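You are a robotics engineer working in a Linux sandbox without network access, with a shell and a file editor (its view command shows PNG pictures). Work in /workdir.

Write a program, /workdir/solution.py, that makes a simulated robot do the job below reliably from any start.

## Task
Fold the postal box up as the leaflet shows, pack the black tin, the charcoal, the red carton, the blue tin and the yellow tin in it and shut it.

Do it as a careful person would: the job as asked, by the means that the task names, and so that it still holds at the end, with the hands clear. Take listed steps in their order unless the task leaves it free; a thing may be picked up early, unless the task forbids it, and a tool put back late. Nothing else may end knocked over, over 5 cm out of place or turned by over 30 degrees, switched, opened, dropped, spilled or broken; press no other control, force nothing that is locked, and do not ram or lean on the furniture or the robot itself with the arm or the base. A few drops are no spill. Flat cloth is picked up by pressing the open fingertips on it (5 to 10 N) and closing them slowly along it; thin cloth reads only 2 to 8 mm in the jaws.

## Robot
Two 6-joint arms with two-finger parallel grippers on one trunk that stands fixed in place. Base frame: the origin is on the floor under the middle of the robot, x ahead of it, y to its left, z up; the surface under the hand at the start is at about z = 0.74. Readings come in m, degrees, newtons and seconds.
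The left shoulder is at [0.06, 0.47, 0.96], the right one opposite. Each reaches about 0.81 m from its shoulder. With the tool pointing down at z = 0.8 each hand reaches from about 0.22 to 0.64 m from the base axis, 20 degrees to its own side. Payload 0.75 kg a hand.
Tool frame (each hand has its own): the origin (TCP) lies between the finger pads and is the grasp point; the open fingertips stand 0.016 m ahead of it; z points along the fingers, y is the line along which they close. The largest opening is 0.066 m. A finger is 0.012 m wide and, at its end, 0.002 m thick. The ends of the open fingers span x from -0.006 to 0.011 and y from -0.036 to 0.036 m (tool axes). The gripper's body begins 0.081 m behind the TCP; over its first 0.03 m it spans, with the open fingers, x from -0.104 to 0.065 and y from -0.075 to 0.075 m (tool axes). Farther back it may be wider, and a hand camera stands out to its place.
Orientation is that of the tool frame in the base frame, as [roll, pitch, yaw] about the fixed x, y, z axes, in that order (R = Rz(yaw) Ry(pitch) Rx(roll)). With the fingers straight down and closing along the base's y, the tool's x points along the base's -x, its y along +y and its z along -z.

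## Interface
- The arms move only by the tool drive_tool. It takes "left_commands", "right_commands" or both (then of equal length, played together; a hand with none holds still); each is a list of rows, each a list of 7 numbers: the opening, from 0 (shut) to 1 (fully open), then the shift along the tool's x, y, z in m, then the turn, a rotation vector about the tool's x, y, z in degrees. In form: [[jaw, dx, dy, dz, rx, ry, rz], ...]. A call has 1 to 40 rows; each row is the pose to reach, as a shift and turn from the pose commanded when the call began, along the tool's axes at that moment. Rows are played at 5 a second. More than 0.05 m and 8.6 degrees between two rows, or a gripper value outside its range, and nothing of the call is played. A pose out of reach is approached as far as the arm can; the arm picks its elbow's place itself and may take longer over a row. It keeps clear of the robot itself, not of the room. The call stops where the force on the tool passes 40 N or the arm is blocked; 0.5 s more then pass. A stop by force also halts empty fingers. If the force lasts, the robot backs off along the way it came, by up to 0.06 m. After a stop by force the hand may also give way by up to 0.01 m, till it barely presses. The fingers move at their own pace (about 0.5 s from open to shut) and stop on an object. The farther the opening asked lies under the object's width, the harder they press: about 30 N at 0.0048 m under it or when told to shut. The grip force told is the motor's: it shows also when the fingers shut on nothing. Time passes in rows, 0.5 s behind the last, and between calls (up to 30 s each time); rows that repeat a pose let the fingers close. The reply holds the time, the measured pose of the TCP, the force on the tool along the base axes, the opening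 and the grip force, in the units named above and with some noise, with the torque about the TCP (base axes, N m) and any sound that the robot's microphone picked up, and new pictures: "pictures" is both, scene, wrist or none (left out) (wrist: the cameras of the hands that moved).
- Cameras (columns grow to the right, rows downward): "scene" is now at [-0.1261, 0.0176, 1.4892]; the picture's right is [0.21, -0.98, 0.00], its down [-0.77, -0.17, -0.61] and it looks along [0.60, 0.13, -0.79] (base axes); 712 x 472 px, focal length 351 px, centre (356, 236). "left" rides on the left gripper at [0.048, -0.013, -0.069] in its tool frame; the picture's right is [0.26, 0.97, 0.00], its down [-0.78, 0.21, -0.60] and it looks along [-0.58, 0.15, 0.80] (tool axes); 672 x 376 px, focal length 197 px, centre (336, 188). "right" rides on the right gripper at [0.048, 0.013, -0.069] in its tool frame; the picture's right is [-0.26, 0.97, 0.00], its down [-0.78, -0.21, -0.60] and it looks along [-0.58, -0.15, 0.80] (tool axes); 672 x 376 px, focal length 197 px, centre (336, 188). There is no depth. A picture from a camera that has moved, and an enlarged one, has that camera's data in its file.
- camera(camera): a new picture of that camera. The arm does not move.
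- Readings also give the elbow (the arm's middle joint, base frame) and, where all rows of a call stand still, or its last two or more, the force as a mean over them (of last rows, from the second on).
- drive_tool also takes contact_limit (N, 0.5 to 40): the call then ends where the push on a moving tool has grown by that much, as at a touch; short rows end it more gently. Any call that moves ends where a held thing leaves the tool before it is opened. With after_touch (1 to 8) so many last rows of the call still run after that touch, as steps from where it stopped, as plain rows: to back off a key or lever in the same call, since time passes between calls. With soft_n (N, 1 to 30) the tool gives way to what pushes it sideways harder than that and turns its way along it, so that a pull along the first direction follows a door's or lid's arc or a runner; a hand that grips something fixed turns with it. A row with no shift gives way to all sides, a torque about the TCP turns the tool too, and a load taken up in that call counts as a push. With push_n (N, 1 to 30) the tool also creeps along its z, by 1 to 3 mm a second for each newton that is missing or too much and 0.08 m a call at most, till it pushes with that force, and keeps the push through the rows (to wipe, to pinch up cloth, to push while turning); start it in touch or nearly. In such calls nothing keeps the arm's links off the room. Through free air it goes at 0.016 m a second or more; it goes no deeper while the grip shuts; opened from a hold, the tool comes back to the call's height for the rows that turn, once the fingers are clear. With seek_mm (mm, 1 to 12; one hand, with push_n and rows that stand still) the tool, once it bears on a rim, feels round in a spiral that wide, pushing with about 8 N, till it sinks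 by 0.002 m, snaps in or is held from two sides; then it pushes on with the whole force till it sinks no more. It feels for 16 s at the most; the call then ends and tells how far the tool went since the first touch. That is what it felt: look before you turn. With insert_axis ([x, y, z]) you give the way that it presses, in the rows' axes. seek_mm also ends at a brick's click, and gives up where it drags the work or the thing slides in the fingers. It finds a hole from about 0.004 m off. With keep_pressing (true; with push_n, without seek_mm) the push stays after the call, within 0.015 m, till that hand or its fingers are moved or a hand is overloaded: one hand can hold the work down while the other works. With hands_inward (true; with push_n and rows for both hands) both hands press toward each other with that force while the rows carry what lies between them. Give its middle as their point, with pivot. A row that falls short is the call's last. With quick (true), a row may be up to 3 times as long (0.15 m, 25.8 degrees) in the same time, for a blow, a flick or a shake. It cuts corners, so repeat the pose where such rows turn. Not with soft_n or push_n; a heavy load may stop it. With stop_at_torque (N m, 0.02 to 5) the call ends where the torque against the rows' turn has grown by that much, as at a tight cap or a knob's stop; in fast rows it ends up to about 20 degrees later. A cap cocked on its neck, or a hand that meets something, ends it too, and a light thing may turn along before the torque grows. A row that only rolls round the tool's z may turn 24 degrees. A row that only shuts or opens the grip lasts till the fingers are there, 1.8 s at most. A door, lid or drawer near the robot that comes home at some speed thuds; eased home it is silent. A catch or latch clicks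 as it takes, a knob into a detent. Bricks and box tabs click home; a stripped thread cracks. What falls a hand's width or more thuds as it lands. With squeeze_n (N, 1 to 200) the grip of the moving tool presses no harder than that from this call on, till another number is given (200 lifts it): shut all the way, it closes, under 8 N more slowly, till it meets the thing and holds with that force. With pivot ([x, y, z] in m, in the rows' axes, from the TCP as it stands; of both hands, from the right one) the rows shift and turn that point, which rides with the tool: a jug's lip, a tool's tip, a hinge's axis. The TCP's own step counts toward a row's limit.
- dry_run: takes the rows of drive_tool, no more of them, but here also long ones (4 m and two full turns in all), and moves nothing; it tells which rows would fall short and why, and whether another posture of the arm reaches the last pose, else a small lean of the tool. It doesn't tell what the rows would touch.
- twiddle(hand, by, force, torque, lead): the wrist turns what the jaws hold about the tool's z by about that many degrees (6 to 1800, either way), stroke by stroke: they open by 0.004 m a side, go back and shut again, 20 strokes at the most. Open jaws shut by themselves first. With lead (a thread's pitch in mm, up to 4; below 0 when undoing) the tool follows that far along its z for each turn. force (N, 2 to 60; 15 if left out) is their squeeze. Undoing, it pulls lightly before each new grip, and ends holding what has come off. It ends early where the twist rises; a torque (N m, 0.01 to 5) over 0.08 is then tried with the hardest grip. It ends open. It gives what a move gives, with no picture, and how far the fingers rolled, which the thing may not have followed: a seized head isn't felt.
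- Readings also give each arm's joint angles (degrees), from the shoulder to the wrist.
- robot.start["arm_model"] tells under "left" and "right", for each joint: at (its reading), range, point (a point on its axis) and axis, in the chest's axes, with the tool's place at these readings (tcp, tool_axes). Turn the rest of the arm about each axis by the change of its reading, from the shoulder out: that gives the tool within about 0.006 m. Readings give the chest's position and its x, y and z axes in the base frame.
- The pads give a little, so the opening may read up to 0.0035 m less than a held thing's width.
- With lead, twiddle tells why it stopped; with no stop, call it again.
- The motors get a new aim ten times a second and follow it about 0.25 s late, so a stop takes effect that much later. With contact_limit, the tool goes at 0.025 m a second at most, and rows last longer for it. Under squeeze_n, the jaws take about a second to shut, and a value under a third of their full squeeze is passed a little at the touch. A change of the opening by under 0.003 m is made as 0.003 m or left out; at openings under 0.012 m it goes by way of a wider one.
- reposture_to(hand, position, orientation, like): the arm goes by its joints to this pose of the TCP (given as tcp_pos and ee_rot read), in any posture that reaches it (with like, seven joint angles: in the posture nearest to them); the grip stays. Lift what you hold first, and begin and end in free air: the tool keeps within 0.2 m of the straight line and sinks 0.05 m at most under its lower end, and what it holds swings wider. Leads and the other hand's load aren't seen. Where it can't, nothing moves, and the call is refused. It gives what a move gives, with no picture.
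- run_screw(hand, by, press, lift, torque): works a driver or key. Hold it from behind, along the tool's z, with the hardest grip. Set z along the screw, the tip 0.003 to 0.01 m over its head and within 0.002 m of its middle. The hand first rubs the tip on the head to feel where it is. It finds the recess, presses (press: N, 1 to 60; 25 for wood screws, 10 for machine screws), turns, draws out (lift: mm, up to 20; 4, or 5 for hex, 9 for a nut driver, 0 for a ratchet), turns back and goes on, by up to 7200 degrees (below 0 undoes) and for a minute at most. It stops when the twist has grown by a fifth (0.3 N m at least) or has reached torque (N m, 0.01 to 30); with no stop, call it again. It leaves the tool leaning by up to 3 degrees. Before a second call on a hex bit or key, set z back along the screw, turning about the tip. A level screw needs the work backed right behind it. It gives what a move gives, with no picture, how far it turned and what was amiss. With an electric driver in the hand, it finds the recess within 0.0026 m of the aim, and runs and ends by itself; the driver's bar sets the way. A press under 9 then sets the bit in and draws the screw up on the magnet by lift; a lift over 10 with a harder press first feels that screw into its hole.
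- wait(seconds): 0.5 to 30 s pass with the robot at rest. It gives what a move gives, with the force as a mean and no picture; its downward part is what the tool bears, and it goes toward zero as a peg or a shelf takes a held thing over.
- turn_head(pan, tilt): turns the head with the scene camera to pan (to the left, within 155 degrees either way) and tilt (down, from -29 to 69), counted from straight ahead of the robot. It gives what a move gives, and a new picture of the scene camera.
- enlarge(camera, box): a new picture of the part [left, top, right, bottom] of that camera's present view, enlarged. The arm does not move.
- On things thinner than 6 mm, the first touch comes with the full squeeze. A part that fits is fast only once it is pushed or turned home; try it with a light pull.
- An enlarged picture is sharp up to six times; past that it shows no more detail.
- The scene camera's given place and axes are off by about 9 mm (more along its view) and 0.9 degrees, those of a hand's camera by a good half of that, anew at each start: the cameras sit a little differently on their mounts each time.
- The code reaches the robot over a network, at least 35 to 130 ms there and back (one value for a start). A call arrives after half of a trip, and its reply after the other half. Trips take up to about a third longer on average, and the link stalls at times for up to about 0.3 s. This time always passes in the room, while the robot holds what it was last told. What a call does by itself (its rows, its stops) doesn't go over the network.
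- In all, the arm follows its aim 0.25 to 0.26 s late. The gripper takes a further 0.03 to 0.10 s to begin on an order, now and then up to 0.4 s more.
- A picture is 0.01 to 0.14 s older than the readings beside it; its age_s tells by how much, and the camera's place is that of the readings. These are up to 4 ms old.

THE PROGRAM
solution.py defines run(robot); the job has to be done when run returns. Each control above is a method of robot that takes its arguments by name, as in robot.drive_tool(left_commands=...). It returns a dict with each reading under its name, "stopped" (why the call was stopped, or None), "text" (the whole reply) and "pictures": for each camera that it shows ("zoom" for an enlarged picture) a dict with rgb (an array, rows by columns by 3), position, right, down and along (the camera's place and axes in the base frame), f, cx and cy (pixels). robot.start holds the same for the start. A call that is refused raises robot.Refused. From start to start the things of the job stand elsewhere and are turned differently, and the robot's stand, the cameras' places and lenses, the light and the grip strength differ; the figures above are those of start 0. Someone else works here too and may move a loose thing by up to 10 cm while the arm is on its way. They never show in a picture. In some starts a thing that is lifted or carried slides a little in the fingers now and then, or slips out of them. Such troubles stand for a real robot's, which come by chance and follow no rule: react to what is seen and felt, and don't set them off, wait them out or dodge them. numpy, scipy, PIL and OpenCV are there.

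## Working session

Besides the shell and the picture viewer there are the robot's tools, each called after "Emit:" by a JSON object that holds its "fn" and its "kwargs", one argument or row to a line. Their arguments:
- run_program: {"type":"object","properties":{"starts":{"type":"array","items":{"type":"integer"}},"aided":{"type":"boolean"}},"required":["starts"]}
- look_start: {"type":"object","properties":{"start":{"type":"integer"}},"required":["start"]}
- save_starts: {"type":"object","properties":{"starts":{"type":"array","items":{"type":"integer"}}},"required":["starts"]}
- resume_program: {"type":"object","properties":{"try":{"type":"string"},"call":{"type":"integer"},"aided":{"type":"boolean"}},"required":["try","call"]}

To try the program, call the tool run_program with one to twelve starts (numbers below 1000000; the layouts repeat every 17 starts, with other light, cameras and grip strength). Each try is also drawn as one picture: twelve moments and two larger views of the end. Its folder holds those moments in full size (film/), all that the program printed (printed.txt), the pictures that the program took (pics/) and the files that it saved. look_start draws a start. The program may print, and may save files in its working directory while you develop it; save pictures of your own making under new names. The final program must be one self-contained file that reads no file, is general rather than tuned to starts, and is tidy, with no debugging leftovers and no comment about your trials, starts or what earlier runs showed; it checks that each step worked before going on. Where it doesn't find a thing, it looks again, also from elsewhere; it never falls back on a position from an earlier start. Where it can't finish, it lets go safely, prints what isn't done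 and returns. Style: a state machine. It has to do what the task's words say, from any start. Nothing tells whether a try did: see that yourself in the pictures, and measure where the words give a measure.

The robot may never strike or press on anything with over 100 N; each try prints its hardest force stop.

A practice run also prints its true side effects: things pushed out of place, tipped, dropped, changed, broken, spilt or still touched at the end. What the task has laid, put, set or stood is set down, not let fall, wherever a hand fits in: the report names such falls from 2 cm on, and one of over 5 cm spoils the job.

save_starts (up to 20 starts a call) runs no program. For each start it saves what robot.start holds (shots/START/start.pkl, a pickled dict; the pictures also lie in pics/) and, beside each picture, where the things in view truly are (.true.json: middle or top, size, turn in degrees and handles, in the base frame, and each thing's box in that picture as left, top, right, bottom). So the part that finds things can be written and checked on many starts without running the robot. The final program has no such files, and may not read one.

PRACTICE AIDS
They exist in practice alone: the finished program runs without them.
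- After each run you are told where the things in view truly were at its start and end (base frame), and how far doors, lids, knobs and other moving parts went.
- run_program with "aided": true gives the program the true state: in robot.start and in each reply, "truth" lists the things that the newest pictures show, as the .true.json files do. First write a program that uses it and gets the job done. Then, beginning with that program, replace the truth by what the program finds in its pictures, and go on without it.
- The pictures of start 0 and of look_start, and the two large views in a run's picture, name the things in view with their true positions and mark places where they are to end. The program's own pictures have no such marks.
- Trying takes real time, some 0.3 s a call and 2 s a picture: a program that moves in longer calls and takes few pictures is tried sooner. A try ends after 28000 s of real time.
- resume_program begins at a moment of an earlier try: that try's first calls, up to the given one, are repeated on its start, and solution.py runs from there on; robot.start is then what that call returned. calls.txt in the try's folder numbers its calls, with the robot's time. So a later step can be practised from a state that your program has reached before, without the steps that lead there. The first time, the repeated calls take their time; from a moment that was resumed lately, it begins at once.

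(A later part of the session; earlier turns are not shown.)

```bash
cd /workdir && cat src/a_geom.py src/b_arm.py
```

```text
import copy
import itertools
import math
import re
from collections import namedtuple

import cv2
import numpy as np
from scipy.spatial.distance import cdist
from scipy.spatial.transform import Rotation

# ---------------------------------------------------------------- geometry

X, Y, Z = np.eye(3)


def sin(a):
    return np.sin(np.radians(a))


def cos(a):
    return np.cos(np.radians(a))


def unit(v):
    v = np.asarray(v, float)
    return v / np.linalg.norm(v)


def turn(axis, angle):
    """Rotation matrix about a unit axis; all angles are in degrees."""
    x, y, z = axis
    k = np.array([[0, -z, y], [z, 0, -x], [-y, x, 0]], float)
    a = math.radians(angle)
    return np.eye(3) + math.sin(a) * k + (1 - math.cos(a)) * k @ k


def from_rotvec(v):
    return Rotation.from_rotvec(np.asarray(v, float), degrees=True).as_matrix()


def to_rotvec(R):
    return Rotation.from_matrix(R).as_rotvec(degrees=True)


def wrap(a):
    return (a + 180) % 360 - 180


def steps(a, b, size):
    """Values from a (left out) to b that lie at most size apart."""
    return np.linspace(a, b, max(1, math.ceil(abs(b - a) / size)) + 1)[1:]


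# -------------------------------------------------------------- kinematics

SHOULDER = {'left': np.array([0.06, 0.47, 0.96]), 'right': np.array([0.06, -0.47, 0.96])}
MIRROR = {'left': -1, 'right': 1}
UPPER_ARM, FOREARM, HAND = np.array([0.0595, 0, 0.3]), 0.3, 0.1998
JOINT_RANGE = np.array([[-172, 172], [-100, 68.5], [35, 174], [-172, 172], [-102, 123], [-170, 170]], float)
JOINT_STIFFNESS = np.array([150, 260, 220, 30, 128, 15.0])
OPEN = 0.066
TIP = np.array([0.0025, 0, 0.0155])
HAND_CORNERS = np.array([(x, y, z) for x, w in ((-0.104, 0.025), (0.0, 0.075), (0.065, 0.015))
                         for y in (-w, w) for z in (-0.081, -0.111)])
HAND_POINTS = np.vstack([HAND_CORNERS, [(0.055, y, -0.06) for y in (-0.02, 0.02)],
                         [(x, y, z) for x in (-0.04, 0.04) for y in (-0.04, 0.04) for z in (-0.16, -0.22)],
                         [(x * f, side * (0.035 + 0.035 * f), 0.016 - 0.09 * f)
                          for f in (0, 0.33, 0.67, 1) for x in (-0.03, 0.03) for side in (-1, 0, 1)]])
PARKING = {'left': (0.28, 0.45, 0.95), 'right': (0.28, -0.58, 0.95)}
PLATE_EDGE, PLATE_TOP, TABLE = 0.186, 0.853, 0.74
APART = 0.04
NOBODY = np.full((1, 3), 9.0)


def forward(hand, q):
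    m = MIRROR[hand]
    R = turn(Z, m * q[0]) @ turn(Y, q[1])
    elbow = SHOULDER[hand] + R @ UPPER_ARM
    R = R @ turn(Y, q[2])
    wrist = elbow + R[:, 2] * FOREARM
    R = R @ turn(Z, m * q[3]) @ turn(Y, q[4]) @ turn(Z, m * q[5])
    return wrist + R[:, 2] * HAND, R


def inverse(hand, p, R, near=None):
    m = MIRROR[hand]
    w = p - R[:, 2] * HAND - SHOULDER[hand]
    upper = np.linalg.norm(UPPER_ARM)
    bend = math.degrees(math.atan2(UPPER_ARM[0], UPPER_ARM[2]))
    el = math.acos(np.clip((w @ w - upper ** 2 - FOREARM ** 2) / (2 * upper * FOREARM), -1, 1))
    lean = math.atan2(math.hypot(w[0], w[1]), w[2]) - math.atan2(FOREARM * math.sin(el), upper + FOREARM * math.cos(el))
    q1, q2, q3 = math.degrees(math.atan2(w[1], w[0])), math.degrees(lean) - bend, math.degrees(el) + bend
    M = (turn(Z, q1) @ turn(Y, q2 + q3)).T @ R
    q4, q5, q6 = np.degrees([math.atan2(M[1, 2], M[0, 2]), math.acos(np.clip(M[2, 2], -1, 1)),
                             math.atan2(M[2, 1], -M[2, 0])])
    q = np.array([m * q1, q2, q3, m * q4, q5, m * q6])
    if near is None:
        return q
    flipped = np.array([*q[:3], wrap(q[3] + 180), -q5, wrap(q[5] + 180)])
    return min(q, flipped, key=lambda c: np.abs(c - near).sum())


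def jacobian(hand, q):
    p, R = forward(hand, q)
    J = np.zeros((6, 6))
    for k in range(6):
        p1, R1 = forward(hand, q + 0.01 * np.eye(6)[k])
        J[:3, k] = (p1 - p) / math.radians(0.01)
        D = R1 @ R.T
        J[3:, k] = np.array([D[2, 1], D[0, 2], D[1, 0]]) / math.radians(0.01)
    return J


def joint_lag(hand, q):
    """Sag of the joints and half the width of their friction band, in degrees."""
    p, R = forward(hand, q)
    r = np.hypot(*(p - 0.7 * HAND * R[:, 2] - SHOULDER[hand])[:2])
    return (np.array([-0.02, 0.03 + 2.85 * r, 0.3, 0, 0, 0]),
            np.array([0.13, 0.78 + 0.95 * r, 0.35, 0.25, 0.33, 0.2]))


# -------------------------------------------------------------------- arms

class Setback(Exception):
    """A step went wrong; the hands have to get clear and the step be tried again."""


# A waypoint: tool position and axes, opening to ask for, and the wrench the tool is to exert.
Way = namedtuple('Way', 'p R opening wrench')
NO_WRENCH = np.zeros(6)
FLIPS = np.eye(3), turn(Z, 180)


def tool_axes(across, lean=0.0, pitch=0.0):
    """Fingers down and closing along `across`; the tips lean that way and pitch to its left."""
    y = unit(across)
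    R = np.column_stack([np.cross(y, -Z), y, -Z])
    return turn(np.cross(y, Z), lean) @ turn(y, pitch) @ R


def tip_way(point, R, opening, finger=0, force=None, ask=None):
    """Waypoint with the tip of one finger (-1 or 1 along the tool's y; 0: between them) at a point."""
    offset = R @ (TIP + Y * finger * opening / 2)
    wrench = NO_WRENCH if force is None else np.r_[force, np.cross(offset, force)]
    return Way(np.asarray(point, float) - offset, R, opening if ask is None else ask, wrench)


def outward(hand, p):
    return unit((p - SHOULDER[hand]) * (1, 1, 0))


def camera_axes(picture):
    return np.column_stack([picture['right'], picture['down'], picture['along']])


def shifted(way, d):
    return way._replace(p=way.p + d)


class Arm:
    """One arm. Its soft joints trail their aim, so each aim is led by the expected lag.

    Waypoints are true poses; `errors` holds how the arm and its camera differ from their readings.
    They are given for a tool whose y axis may point either way along the closing line;
    `flip` tells which of the two the wrist really takes.
    """

    # Joint offsets (6), shift (3) and tilt (2) of the shoulder, stretch of the links, turn (3) and shift (3) of the camera.
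    ERROR_SPREAD = np.array([0.6, 1, 1, 2, 3, 2, *[0.008] * 3, 0.4, 0.4, 0.012, *[0.4] * 3, *[0.006] * 3])

    def __init__(self, rig, hand):
        self.rig, self.hand = rig, hand
        self.errors = np.zeros(len(self.ERROR_SPREAD))
        self.flip = np.eye(3)
        self.aim = self.read()
        self.load = np.zeros(6)
        self.way = Way(*self.aim, self.opening, NO_WRENCH)

    def reading(self, name):
        return self.rig.readings[self.hand + '_' + name]

    def read(self):
        return (np.array(self.reading('tcp_pos')),
                Rotation.from_euler('xyz', self.reading('ee_rot'), degrees=True).as_matrix())

    @property
    def other(self):
        return self.rig.left if self is self.rig.right else self.rig.right

    @property
    def opening(self):
        return self.reading('width')

    @property
    def joints(self):
        return inverse(self.hand, *self.read(), np.delete(self.reading('joint angles'), 2))

    def pose_at(self, q, errors=None):
        """Where the tool truly is when the joints read q."""
        e = self.errors if errors is None else errors
        p, R = forward(self.hand, q + e[:6])
        shoulder, tilt = SHOULDER[self.hand], turn(X, e[9]) @ turn(Y, e[10])
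        wrist = shoulder + e[6:9] + tilt @ (p - R[:, 2] * HAND - shoulder) * (1 + e[11])
        return wrist + tilt @ R[:, 2] * HAND, tilt @ R

    def joints_for(self, way, near=None, flip=None):
        """What the joints read when the tool is truly at the waypoint."""
        e, R = self.errors, way.R @ (self.flip if flip is None else flip)
        shoulder, tilt = SHOULDER[self.hand], turn(X, e[9]) @ turn(Y, e[10])
        wrist = way.p + way.R @ TIP - R @ (TIP + Z * HAND)
        wrist, R = shoulder + tilt.T @ (wrist - shoulder - e[6:9]) / (1 + e[11]), tilt.T @ R
        return inverse(self.hand, wrist + R[:, 2] * HAND, R, near) - e[:6]

    @property
    def here(self):
        """The measured pose as a waypoint."""
        p, R = self.pose_at(self.joints)
        return Way(p + R @ TIP - R @ self.flip @ TIP, R @ self.flip, self.way.opening, NO_WRENCH)

    def tip(self, finger=0):
        p, R = self.here[:2]
        return p + R @ (TIP + Y * finger * self.opening / 2)

    def camera_pose(self, q, picture, errors=None):
        """The true place and axes of the hand's camera for a picture that was taken at q."""
        e = self.errors if errors is None else errors
        (p0, R0), (p, R) = forward(self.hand, q), self.pose_at(q, e)
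        return (p + R @ (R0.T @ (picture['position'] - p0) + e[15:18]),
                R @ turn(X, e[12]) @ turn(Y, e[13]) @ turn(Z, e[14]) @ R0.T @ camera_axes(picture))

    def load_of(self, q, way):
        """How far the joints have to be aimed beyond q for the tool to exert the waypoint's wrench."""
        if not way.wrench.any():
            return np.zeros(6)
        return np.degrees(jacobian(self.hand, q).T @ way.wrench / JOINT_STIFFNESS)

    def strain(self, ways, flip, beside=None):
        """How near the waypoints come to the arm's limits, the robot's plate, the table and the other arm.

        Over 0 is too near. `beside` holds the other arm's body if that will not stay where it is now.
        """
        worst, q = -1e3, None
        beside = self.other.body(self.other.joints) if beside is None else beside
        for way in ways:
            last, q = q, self.joints_for(way, q, flip)
            jump = 0 if last is None else np.abs(q - last)[[3, 5]].max()
            aim = q + self.load_of(q, way)
            p, R = forward(self.hand, q)
            x, _, z = (p + HAND_CORNERS @ R.T).T
            corners = way.p + HAND_CORNERS @ (way.R @ flip).T
            crowding = max(np.minimum(PLATE_EDGE - x, PLATE_TOP - z).max(), TABLE + 0.004 - corners[:, 2].min(),
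                           corners[:, 0].max() - self.rig.far_limit, APART - cdist(self.body(q), beside).min())
            worst = max(worst, (JOINT_RANGE[:, 0] - aim).max(), (aim - JOINT_RANGE[:, 1]).max(), jump - 200,
                        crowding * 1000)
            if worst > 0:
                break
        return worst

    def best_flip(self, ways, camera=None, beside=None):
        """The way round of the wrist for these waypoints; camera is the side for the hand's camera."""
        def cost(flip):
            side = 0 if camera is None else -25 * np.sign((ways[0].R @ flip)[:, 0] @ camera)
            roll = max(abs(self.joints_for(w, None, flip)[5]) for w in ways)
            return 1000 * (self.strain(ways, flip, beside) > 0) + 4 * side + roll
        return min(FLIPS, key=cost)

    def can(self, ways, beside=None):
        return any(self.strain(ways, flip, beside) <= 0 for flip in FLIPS)

    def first_that_fits(self, ways_for, options, beside=None):
        """The first of the options whose waypoints lie within the arm's reach."""
        for option in options:
            if self.can(ways_for(option), beside):
                return option
        raise Setback(f'out of the {self.hand} arm\'s reach')

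    def body_along(self, ways, flip):
        return np.vstack([self.body(self.joints_for(way, None, flip)) for way in ways])

    def body(self, q):
        """Points on the hand and the forearm."""
        p, R = self.pose_at(q)
        m = MIRROR[self.hand]
        elbow = SHOULDER[self.hand] + turn(Z, m * q[0]) @ turn(Y, q[1]) @ UPPER_ARM
        return np.vstack([p + HAND_POINTS @ R.T, np.linspace(p - HAND * R[:, 2], elbow, 8)])

    def clearance(self, q0, q1):
        """The least room that the hand has on the joints' straight way between two postures."""
        swept = np.vstack([self.body(q) for q in np.linspace(q0, q1, 14)])
        return min(self.rig.room(swept).min(), cdist(swept, self.other.body(self.other.joints)).min() - APART)

    def route(self, q0, q1):
        """Postures that lead from one to another, by way of higher ones where that gives more room."""
        def raised(q, h):
            p, R = self.pose_at(q)
            return self.joints_for(Way(p + h * (Z - 0.3 * outward(self.hand, p)), R, 0, NO_WRENCH), q, np.eye(3))

        def room(route):
            within = all(((JOINT_RANGE[:, 0] < q) & (q < JOINT_RANGE[:, 1])).all() for q in route[:-1])
            return min(0.02, *(self.clearance(a, b) for a, b in zip([q0] + route, route))) if within else -1

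        routes = [[q1]] + [r for h in (0.06, 0.12, 0.18) for r in
                           ([raised(q0, h), q1], [raised(q1, h), q1], [raised(q0, h), raised(q1, h), q1])]
        enough = min(0.02, self.clearance(q0, q0), self.clearance(q1, q1)) - 0.002
        return next((r for r in routes if room(r) >= enough), None) or max(routes, key=room)

    def reposture(self, q, halvings=3):
        p, R = forward(self.hand, q)
        try:
            self.rig.call('reposture_to', hand=self.hand, position=p.tolist(), like=np.insert(q, 2, 0).tolist(),
                          orientation=Rotation.from_matrix(R).as_euler('xyz', degrees=True).tolist())
            self.aim = p, R
        except Setback:
            if not halvings:
                raise
            self.reposture((self.joints + q) / 2, halvings - 1)
            self.reposture(q, halvings - 1)

    def jump(self, way, then=(), camera=None, flip=None):
        """Go by the joints to a waypoint in free air, in a posture that suits the waypoints after it."""
        flip = self.best_flip([way, *then], camera) if flip is None else flip
        if self.strain([way, *then], flip) > 0:
            raise Setback(f'out of the {self.hand} arm\'s reach')
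        for q in self.route(self.joints, self.joints_for(way, None, flip)):
            self.reposture(q)
        self.flip, self.load = flip, np.zeros(6)
        self.way = way._replace(opening=self.way.opening, wrench=NO_WRENCH)

    def park(self):
        """Go to where the arm hides nothing from the head's camera."""
        way = tip_way(PARKING[self.hand], tool_axes(Y), OPEN)
        if np.linalg.norm(self.way.p - way.p) > 0.01:
            self.jump(way)

    def path(self, ways, step=0.03, twist=6.5):
        """The waypoints with more put between them, one for each row."""
        out, a = [], self.way
        for b in ways:
            v = to_rotvec(a.R.T @ b.R)
            n = max(1, math.ceil(max(np.linalg.norm(b.p - a.p) / step, np.linalg.norm(v) / twist)))
            for k in range(1, n + 1):
                t = k / n
                out.append(Way(a.p + t * (b.p - a.p), a.R @ from_rotvec(t * v),
                               a.opening + t * (b.opening - a.opening), a.wrench + t * (b.wrench - a.wrench)))
            a = b
        return out

    def lead(self, path):
        """The aims that make the arm follow a path."""
        q = self.joints
        aim = inverse(self.hand, *self.aim, q) - self.load
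        aims = []
        for way in path:
            goal = self.joints_for(way, q)
            sag, play = joint_lag(self.hand, goal)
            moving = np.clip(np.abs(goal - q) / 0.12, 0, 1)
            resting = np.clip(aim, goal - sag - play, goal - sag + play)
            aim = moving * (goal - sag + play * np.sign(goal - q)) + (1 - moving) * resting
            q = np.where(moving >= 1, goal, q)
            self.load = self.load_of(goal, way)
            aims.append((*forward(self.hand, aim + self.load), way.opening))
        self.way = path[-1]
        return aims

    def move(self, *ways, step=0.03, twist=6.5, **options):
        return self.rig.follow({self: self.path(ways, step, twist)}, **options)

    def shift(self, d, **options):
        return self.move(shifted(self.way, d), **options)

    def grip(self, opening, rows=3, **options):
        return self.move(*[self.way._replace(opening=opening)] * rows, **options)

    def land(self, finger=0, depth=0.03):
        """Lower the hand till a fingertip bears on something; returns where that tip is."""
        for _ in range(math.ceil(depth / 0.005)):
            before = self.tip(finger)[2]
            self.shift(-0.005 * Z, step=0.0025)
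            if self.here.p[2] - self.way.p[2] > 0.003 and before - self.tip(finger)[2] < 0.0025:
                self.way = self.here
                return self.tip(finger)
        raise Setback('felt nothing under the finger')

    def press(self, force, finger=0):
        """Bear on the work with the fingertip where it stands."""
        way = tip_way(self.tip(finger), self.here.R, self.opening, finger, force, self.way.opening)
        self.move(way._replace(wrench=way.wrench / 2), way)


class Rig:
    """The robot with its two arms and its latest readings."""

    def __init__(self, robot):
        self.robot, self.readings = robot, robot.start
        self.left, self.right = Arm(self, 'left'), Arm(self, 'right')
        self.box, self.far_limit = None, 0.6

    def call(self, name, **arguments):
        try:
            reply = getattr(self.robot, name)(**arguments)
        except self.robot.Refused as refusal:
            raise Setback(f'{name} was refused: {refusal}')
        if 'left_tcp_pos' in reply:
            self.readings = reply
        self.note(name, reply)
        return reply

    def room(self, points):
        """How far each point is from the box, the things on the table and what stands behind them."""
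        gap = np.minimum(points[:, 2] - TABLE - 0.03, np.maximum(self.far_limit - points[:, 0], points[:, 2] - 1.05))
        return gap if self.box is None else np.minimum(gap, self.box.distance(points))

    def note(self, name, reply):
        pass

    def rows_for(self, paths):
        """The arms' aims for their paths, equal in number and no farther apart than rows may be."""
        n = max(len(path) for path in paths.values())
        aims = {arm: [arm.aim] + arm.lead(path + path[-1:] * (n - len(path))) for arm, path in paths.items()}
        rows = {arm: [] for arm in paths}
        for k in range(n):
            moves = {arm: (a[k + 1][0] - a[k][0], to_rotvec(a[k][1].T @ a[k + 1][1])) for arm, a in aims.items()}
            parts = max(1, *(math.ceil(max(np.linalg.norm(d) / 0.049, np.linalg.norm(v) / 8.4))
                             for d, v in moves.values()))
            for arm, (d, v) in moves.items():
                p, R = aims[arm][k][:2]
                rows[arm] += [(p + d * i / parts, R @ from_rotvec(v * i / parts), aims[arm][k + 1][2])
                              for i in range(1, parts + 1)]
        return rows

    def follow(self, paths, carrying=False, **options):
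        """Play the arms' paths together. Card that comes and goes between the fingers does not end them."""
        rows, reply = self.rows_for(paths), None
        while any(rows.values()):
            commands = {}
            for arm, ahead in rows.items():
                p0, R0 = arm.aim
                commands[arm.hand + '_commands'] = [
                    [float(np.clip(w / OPEN, 0, 1)), *(R0.T @ (p - p0)).tolist(), *to_rotvec(R0.T @ R).tolist()]
                    for p, R, w in ahead[:40]]
            reply = self.call('drive_tool', **commands, **options)
            stop, played = reply['stopped'] or '', 40
            if stop and (carrying or 'left the tool' not in stop) or 'out of reach' in reply['text']:
                raise Setback(stop or 'a hand fell short of its path')
            if stop:
                played = int(re.search(r'row (\d+)', stop)[1])
            for arm, ahead in rows.items():
                arm.aim = ahead[:played][-1][:2]
                if stop:
                    arm.reposture(inverse(arm.hand, *arm.aim, arm.joints), 0)
            rows = {arm: ahead[played:] for arm, ahead in rows.items()}
        return reply
```

```bash
cd /workdir && cat src/c_model.py src/d_see.py
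```

```text
# ------------------------------------------------------- the box as a model
# The blank's frame: origin under the middle of its floor, x toward the near side, y toward the lid.

CARD = 0.003
HALF_X, HALF_Y, WALL = 0.0965, 0.0815, 0.0467
EAR_Y, LID_X, LID_Y, FLAP_Y, TOP_Y, INNER_Y = 0.078, 0.092, 0.1294, 0.281, -0.1296, -0.1362
TABS = 0.032, 0.073
NEAR, FAR, FRONT, BACK = 1, -1, -1, 1


class Panel:
    """A convex piece of the blank. Its outline begins and ends on the crease that it hangs on."""

    def __init__(self, parent, outline):
        self.parent = parent
        self.outline = np.column_stack([outline, np.zeros(len(outline))])
        middle = self.outline.mean(axis=0)
        self.sides = list(zip(self.outline, np.roll(self.outline, -1, axis=0)))
        normals = [unit(np.cross(b - a, Z)) for a, b in self.sides]
        self.normals = np.array([n * np.sign(n @ (a - middle)) for n, a in zip(normals, self.outline)])
        self.pivot, self.axis = self.outline[0], np.cross(Z, self.normals[-1])

    def beyond(self, points):
        """How far each point lies outside the outline; below 0 inside."""
        return (points @ self.normals.T - (self.outline * self.normals).sum(axis=1)).max(axis=1)


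def make_panels():
    def both(*half):
        return [*half, *[(-x, y) for x, y in reversed(half)]]

    panels = {
        'floor': Panel(None, both((HALF_X, -HALF_Y), (HALF_X, HALF_Y))),
        'front': Panel('floor', both((0.0962, -HALF_Y), (0.0962, TOP_Y))),
        'top': Panel('front', both((0.0925, TOP_Y), (0.0925, INNER_Y))),
        'inner': Panel('top', both((0.0923, INNER_Y), (0.0898, -0.1803))),
        'back': Panel('floor', both((0.0955, HALF_Y), (0.0955, LID_Y))),
        'lid': Panel('back', both((LID_X, LID_Y), (LID_X, FLAP_Y))),
        'flap': Panel('lid', both((0.0868, FLAP_Y), (0.0753, 0.3208))),
    }
    for s in (NEAR, FAR):
        def half(*points):
            return [(s * x, y) for x, y in points]
        rim = HALF_X + WALL
        panels['side', s] = Panel('floor', half((HALF_X, -EAR_Y), (rim, -EAR_Y), (rim, EAR_Y), (HALF_X, EAR_Y)))
        for t, end in ((FRONT, 0.1366), (BACK, 0.1326)):
            panels['ear', s, t] = Panel(('side', s), half(
                (0.0988, t * EAR_Y), (0.0988, t * end), (0.1312, t * end), (0.1413, t * (end - 0.0196)),
                (0.1413, t * EAR_Y)))
        panels['wing', s] = Panel('lid', half(
            (LID_X, 0.135), (0.0995, 0.1365), (0.1065, 0.1415), (0.1149, 0.150), (0.123, 0.1625), (0.1312, 0.1785),
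            (0.1312, 0.2592), (LID_X, 0.2744)))
    return panels


PANELS = make_panels()


def make_rims(spacing=0.005):
    """Points along each panel's outline: place, outward normal, and the crease it lies on, if any."""
    rims = {}
    for name, panel in PANELS.items():
        rim = []
        for k, ((a, b), normal) in enumerate(zip(panel.sides, panel.normals)):
            crease = name if k == len(panel.sides) - 1 and panel.parent else None
            for other, child in PANELS.items():
                if child.parent == name and child.normals[-1] @ normal < -0.999:
                    crease = other
            n = max(1, round(np.linalg.norm(b - a) / spacing))
            rim += [(a + (b - a) * (i + 0.5) / n, normal, crease) for i in range(n)]
        rims[name] = [r for r in rim if not (name == 'inner' and TABS[0] < abs(r[0][0]) < TABS[1] and r[2] is None)]
    for s in (NEAR, FAR):
        for x in s * np.arange(TABS[0] + 0.006, TABS[1] - 0.005, spacing):
            rims['floor'] += [(np.array([x, -0.0766, 0]), Y, None), (np.array([x, -0.0722, 0]), -Y, None)]
    return {name: (np.array([r[0] for r in rim]), np.array([r[1] for r in rim]), [r[2] for r in rim])
            for name, rim in rims.items()}


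RIMS = make_rims()


class Box:
    """Where the blank lies and how far each of its creases is folded."""

    def __init__(self, values):
        self.values = {**dict.fromkeys(PANELS, 0.0), 'z': TABLE, 'roll': 0.0, 'pitch': 0.0, **values}
        v = self.values
        self.centre = np.array([v['x'], v['y'], v['z']])
        self.R = turn(Z, v['yaw']) @ turn(Y, v['pitch']) @ turn(X, v['roll'])
        self.x, self.y = self.R[:, 0], self.R[:, 1]
        self.frames = {}

    def __getitem__(self, name):
        return self.values[name]

    def __call__(self, x, y, z=0.0):
        return self.centre + self.R @ (x, y, z)

    def but(self, values):
        return Box({**self.values, **values})

    def frame(self, name):
        """Turn and shift that take a panel's middle plane from the flat blank to the room."""
        if name not in self.frames:
            panel = PANELS[name]
            if panel.parent is None:
                self.frames[name] = self.R, self(0, 0, CARD / 2)
            else:
                R, p = self.frame(panel.parent)
                fold = turn(panel.axis, self[name])
                self.frames[name] = R @ fold, p + R @ (panel.pivot - fold @ panel.pivot)
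        return self.frames[name]

    def on(self, name, x, y, z=0.0):
        """Where a point of the flat blank is now."""
        R, p = self.frame(name)
        return p + R @ (x, y, z)

    def place(self, name, points):
        R, p = self.frame(name)
        return points @ R.T + p

    def distance(self, points, names=PANELS):
        """Roughly how far each point is from the nearest of these panels."""
        gaps = []
        for name in names:
            panel, (R, p) = PANELS[name], self.frame(name)
            local = (points - p) @ R
            gaps.append(np.hypot(np.maximum(panel.beyond(local), 0), local[:, 2]))
        return np.min(gaps, axis=0) - CARD / 2

    def hides(self, points, eye, skip):
        """Which of the points lie behind a panel as seen from the eye."""
        hidden = np.zeros(len(points), bool)
        for name, panel in PANELS.items():
            if name != skip:
                R, p = self.frame(name)
                local, e = (points - p) @ R, (eye - p) @ R
                through = (local[:, 2] * e[2] < 0) & (np.abs(local[:, 2]) > 0.001)
                if through.any():
                    q = local[through]
                    hidden[through] |= panel.beyond(q + (e - q) * (q[:, 2] / (q[:, 2] - e[2]))[:, None]) < 0.002
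        return hidden

    def edges(self, eye, names=PANELS):
        """The points on the panels' outlines that are in view, on the face turned to the eye."""
        found = {}
        for name in names:
            points, normals, creases = RIMS[name]
            R, p = self.frame(name)
            points = points + Z * CARD / 2 * np.sign((eye - p) @ R[:, 2])
            keep = np.array([c is None or abs(self[c]) > 40 for c in creases])
            keep &= ~self.hides(self.place(name, points), eye, name)
            if keep.any():
                found[name] = points[keep], normals[keep]
        return found

# ------------------------------------------------------------------- seeing

class View:
    """A picture with its camera. R holds the picture's right, its down and the way it looks."""

    def __init__(self, picture, eye=None, R=None):
        self.eye = np.array(picture['position'], float) if eye is None else eye
        self.R = camera_axes(picture) if R is None else R
        self.f, self.middle = picture['f'], np.array([picture['cx'], picture['cy']]) - 0.5
        self.rgb = np.asarray(picture['rgb'], np.float32)
        self.smooth = cv2.GaussianBlur(self.rgb, (0, 0), 0.7)
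        r, g, b = cv2.split(self.smooth + 6)
        warm = (r > 1.3 * b) & (r > 1.08 * g) & (r < 1.55 * g) & (g > 1.12 * b)
        self.bright = np.percentile(g[warm], 75) if warm.any() else 150.0
        dark = (r < 0.3 * self.bright).astype(np.uint8)
        robot = cv2.dilate(cv2.morphologyEx(dark, cv2.MORPH_OPEN, np.ones((7, 7), np.uint8)), np.ones((5, 5), np.uint8))
        self.card = (warm & (robot == 0)).astype(np.float32)
        self.clear = 1 - robot.astype(np.float32)

    def seen_from(self, eye, R):
        view = copy.copy(self)
        view.eye, view.R = eye, R
        return view

    def project(self, points):
        d = (points - self.eye) @ self.R
        return self.middle + self.f * d[..., :2] / np.maximum(d[..., 2:], 0.01)

    def on_level(self, pixels, z):
        """Where the rays through these pixels meet a level plane."""
        d = (np.asarray(pixels, float) - self.middle) / self.f
        d = np.concatenate([d, np.ones_like(d[..., :1])], axis=-1) @ self.R.T
        return self.eye + d * (z - self.eye[2]) / d[..., 2:]

    def sample(self, image, pixels):
        u, v = np.moveaxis(pixels.astype(np.float32), -1, 0)
        return cv2.remap(image, u, v, cv2.INTER_LINEAR)

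    def edge_profiles(self, box, edges, reach):
        """For each outline point: its pixel, the normal there, and how much the colour steps along that normal."""
        points = np.vstack([box.place(name, p) for name, (p, n) in edges.items()])
        normals = np.vstack([n @ box.frame(name)[0].T for name, (p, n) in edges.items()])
        tangents = np.vstack([np.cross(n, Z) @ box.frame(name)[0].T for name, (p, n) in edges.items()])
        uv = self.project(points)
        along = self.project(points + 0.0012 * tangents) - uv
        across = along[:, ::-1] * (1, -1) / (np.linalg.norm(along, axis=1, keepdims=True) + 1e-9)
        across *= np.sign(((self.project(points + 0.001 * normals) - uv) * across).sum(axis=1, keepdims=True) + 1e-9)
        line = uv[:, None] + across[:, None] * np.arange(-reach - 3, reach + 4)[:, None]
        colour = sum(self.sample(self.smooth, line + k * along[:, None]) for k in (-1, 0, 1)) / 3
        change = colour[:, 4:-2] - colour[:, 2:-4]
        step = np.hypot(0.6 * change[..., 1], 1.2 * (change[..., 0] - 1.2 * change[..., 2])) / self.bright
        inside = self.sample(self.card, line)[:, :-6] * self.sample(self.clear, line)[:, 6:]
        in_picture = ((line > 1) & (line < np.array(self.rgb.shape[1::-1]) - 2)).all(axis=2)
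        return uv, across, step * inside * in_picture[:, :-6] * in_picture[:, 6:]

    def match(self, box, edges, reach):
        """The nearest strong edge to each outline point: its pixel, its normal and how far to trust it."""
        uv, across, step = self.edge_profiles(box, edges, reach + 1)
        offsets = np.arange(-reach - 1, reach + 2)
        peak = (step >= np.roll(step, 1, axis=1)) & (step >= np.roll(step, -1, axis=1))
        k = (np.sqrt(step) * peak * np.exp(-(offsets / (1.3 * reach)) ** 2))[:, 1:-1].argmax(axis=1) + 1
        a, b, c = (step[np.arange(len(k)), k + i] for i in (-1, 0, 1))
        found = offsets[k] + np.clip((c - a) / (2 * (2 * b - a - c) + 1e-6), -0.5, 0.5)
        return uv + across * found[:, None], across, np.clip((b - 0.04) / 0.08, 0, 1)

    def agreement(self, box, names=PANELS):
        """The share of the outline that lies on an edge, of the part that the robot doesn't hide."""
        edges = box.edges(self.eye, names)
        if not edges:
            return 0.0
        uv, _, step = self.edge_profiles(box, edges, 1)
        return np.clip((step.max(axis=1) - 0.04) / 0.08, 0, 1).sum() / (self.sample(self.clear, uv[None]).sum() + 5)

    def outline(self, box, edges):
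        return self.project(np.vstack([box.place(name, p) for name, (p, n) in edges.items()]))


def align(scene_for, x, spread, reaches):
    """Fit parameters so that outlines fall on the pictures' edges.

    scene_for(x) gives the box and the views; spread is how far each parameter may stray.
    Returns the parameters and the share of the outline that lies on an edge.
    """
    x0, x, spread = np.array(x, float), np.array(x, float), np.array(spread, float)
    share = 0.0
    for reach in reaches:
        box, views = scene_for(x)
        edges = [box.edges(view.eye) for view in views]
        target, across, trust = (np.concatenate(m) for m in
                                 zip(*(view.match(box, e, reach) for view, e in zip(views, edges))))

        def misses(x):
            box, views = scene_for(x)
            return ((np.vstack([view.outline(box, e) for view, e in zip(views, edges)]) - target) * across).sum(axis=1)

        r = misses(x)
        J = np.column_stack([(misses(x + 0.01 * spread * d) - r) / 0.01 for d in np.eye(len(x))])
        d = np.zeros(len(x))
        for scale in np.maximum(reach * np.array([0.6, 0.4, 0.25, 0.2, 0.15]), 0.6):
            w = trust / (1 + ((r + J @ d) / scale) ** 2) ** 2 / (3 * scale) ** 2
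            d = np.linalg.solve(J.T @ (w[:, None] * J) + np.eye(len(x)), -J.T @ (w * r) - (x - x0) / spread)
        x = x + d * spread
        share = (trust * (np.abs(r + J @ d) < 1.2)).mean()
    return x, share


GRID = 0.004
GRID_X, GRID_Y = np.arange(0.10, 0.85, GRID), np.arange(-0.80, 0.50, GRID)


def plan_of(view, image, z=TABLE):
    """An image of the view as seen from straight above; rows run along x, columns along y."""
    x, y = np.meshgrid(GRID_X, GRID_Y, indexing='ij')
    return view.sample(image, view.project(np.stack([x, y, np.full_like(x, z)], axis=-1)))


def shadow(box, eye, corner, shape):
    """Mask of the table's cells that the box hides from the eye, in a grid that begins at this corner."""
    mask = np.zeros(shape, np.uint8)
    for name, panel in PANELS.items():
        rays = box.place(name, panel.outline) - eye
        cells = ((eye + rays * (TABLE - eye[2]) / rays[:, 2:])[:, :2] - corner) / GRID
        cv2.fillConvexPoly(mask, np.round(cells[:, ::-1] * 16).astype(np.int32), 1, shift=4)
    return mask


def find_box(view, box, yaws):
    """The box, folded as given, as the card-coloured patch of its shape; None if there is none."""
    half, best = 90, (0.5, None)
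    plan = cv2.copyMakeBorder(plan_of(view, view.card), *[half] * 4, cv2.BORDER_CONSTANT)
    for yaw in yaws:
        shape = shadow(box.but({'yaw': yaw}), view.eye, box.centre[:2] - half * GRID, (2 * half + 1,) * 2)
        ring = cv2.dilate(shape, np.ones((13, 13), np.uint8)) - shape
        pattern = (shape / shape.sum() - 0.6 * ring / ring.sum()).astype(np.float32)
        _, score, _, (j, i) = cv2.minMaxLoc(cv2.matchTemplate(plan, pattern, cv2.TM_CCORR))
        if score > best[0]:
            best = score, box.but({'x': GRID_X[i], 'y': GRID_Y[j], 'yaw': yaw})
    return best[1]


class Likeness:
    """Scores how well a box, drawn at half size, explains a view's outline and its sharp edges."""

    def __init__(self, view):
        self.view = view
        self.card = cv2.resize(view.card, None, fx=0.5, fy=0.5, interpolation=cv2.INTER_AREA)
        small = cv2.resize(view.smooth, None, fx=0.5, fy=0.5, interpolation=cv2.INTER_AREA)
        shade = np.clip(110 * np.log((small + 15) / view.bright) + 200, 0, 255).astype(np.uint8)
        self.edges = (cv2.Canny(shade, 55, 90, L2gradient=True) > 0) & (cv2.dilate(self.card, np.ones((3, 3))) > 0.5)
        rows, columns = np.indices(self.card.shape, np.float32)
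        self.rays = np.dstack([(2 * np.dstack([columns, rows]) + 0.5 - view.middle) / view.f, np.ones_like(rows)])

    def draw(self, box):
        """Which panel each pixel shows, counted from 1."""
        view, size = self.view, np.array(self.card.shape[::-1])
        labels, nearest = np.zeros(self.card.shape, np.uint8), np.full(self.card.shape, 9.0)
        for label, (name, panel) in enumerate(PANELS.items(), 1):
            R, p = box.frame(name)
            corners = box.place(name, np.vstack([panel.outline + Z * CARD / 2, panel.outline - Z * CARD / 2]))
            uv, depths = (view.project(corners) - 0.5) / 2, (corners - view.eye) @ view.R[:, 2]
            low, high = (np.clip(v, 0, size).astype(int) for v in (uv.min(axis=0), uv.max(axis=0) + 2))
            if (high > low).all():
                part = np.s_[low[1]:high[1], low[0]:high[0]]
                mask = np.zeros_like(labels[part])
                cv2.fillConvexPoly(mask, cv2.convexHull(np.round((uv - low) * 16).astype(np.int32)), 1, shift=4)
                depth = (p - view.eye) @ R[:, 2] / (self.rays[part] @ (view.R.T @ R[:, 2]) + 1e-9)
                depth = np.clip(depth, depths.min(), depths.max())
                shown = (mask > 0) & (depth < nearest[part])
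                labels[part][shown], nearest[part][shown] = label, depth[shown]
        return labels

    def __call__(self, box):
        labels = self.draw(box)
        borders = cv2.morphologyEx(labels, cv2.MORPH_GRADIENT, np.ones((2, 2), np.uint8)) > 0
        near = cv2.morphologyEx(labels, cv2.MORPH_GRADIENT, np.ones((4, 4), np.uint8)) > 0
        return (self.edges & near).sum() - 0.25 * borders.sum() - 0.15 * np.abs((labels > 0) - self.card).sum()


def best_angles(view, box, ranges):
    """The box with the creases named in ranges at the angles that look most like the view."""
    likeness, scores = Likeness(view), {}
    low, high = np.array(list(ranges.values()), float).T
    expected = np.clip([box[name] for name in ranges], low, high)

    def score(angles):
        key = tuple(np.round(angles, 1))
        if key not in scores:
            scores[key] = likeness(box.but(dict(zip(ranges, key)))) - 0.05 * np.abs(angles - expected).sum()
        return scores[key]

    def climb(angles):
        moves = [np.array(m) for m in itertools.product((0, -1, 1), repeat=len(angles)) if np.abs(m).sum() <= 2]
        for size in (8, 4, 4, 2, 2, 1):
            angles = max((np.clip(angles + size * m, low, high) for m in moves), key=score)
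        return angles

    count = min(30, round(150 ** (1 / len(ranges))))
    grid = sorted(itertools.product(*np.linspace(low, high, count).T), key=lambda a: -score(np.array(a)))
    return box.but(dict(zip(ranges, max((climb(np.array(a)) for a in [expected, *grid[:3]]), key=score))))


def fit_box(views, box, spreads, reaches):
    """The box with the values named in spreads fitted to the views, and the share of its outline that fits."""
    def scene_for(x):
        return box.but(dict(zip(spreads, x))), views
    x, share = align(scene_for, [box[name] for name in spreads], list(spreads.values()), reaches)
    return scene_for(x)[0], share


def fit_camera(view, box, reaches):
    """The view with its camera moved to where the box looks as it does in the picture."""
    def scene_for(x):
        return box, [view.seen_from(view.eye + x[:3], from_rotvec(x[3:]) @ view.R)]
    return scene_for(align(scene_for, np.zeros(6), [0.012] * 3 + [1] * 3, reaches)[0])[1][0]


def fit_arm(arm, shots, box, loose):
    """The arm's errors from pictures of the flat blank, as (joints, picture); loose lets the blank move too."""
    views = [View(picture) for _, picture in shots]
    n = len(arm.errors)

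    def scene_for(x):
        return (box.but(dict(zip(('x', 'y', 'yaw'), x[n:]))),
                [view.seen_from(*arm.camera_pose(q, picture, x[:n])) for view, (q, picture) in zip(views, shots)])

    start = [*np.zeros(n), box['x'], box['y'], box['yaw']]
    spread = [*arm.ERROR_SPREAD, *np.array([0.02, 0.02, 1.0]) * (1 if loose else 1e-3)]
    x, _ = align(scene_for, start, spread, (45, 35, 28, 20, 14, 10, 7, 5, 3, 2, 2))
    box, views = scene_for(x)
    return x[:n], box, [view.agreement(box) for view in views]
```

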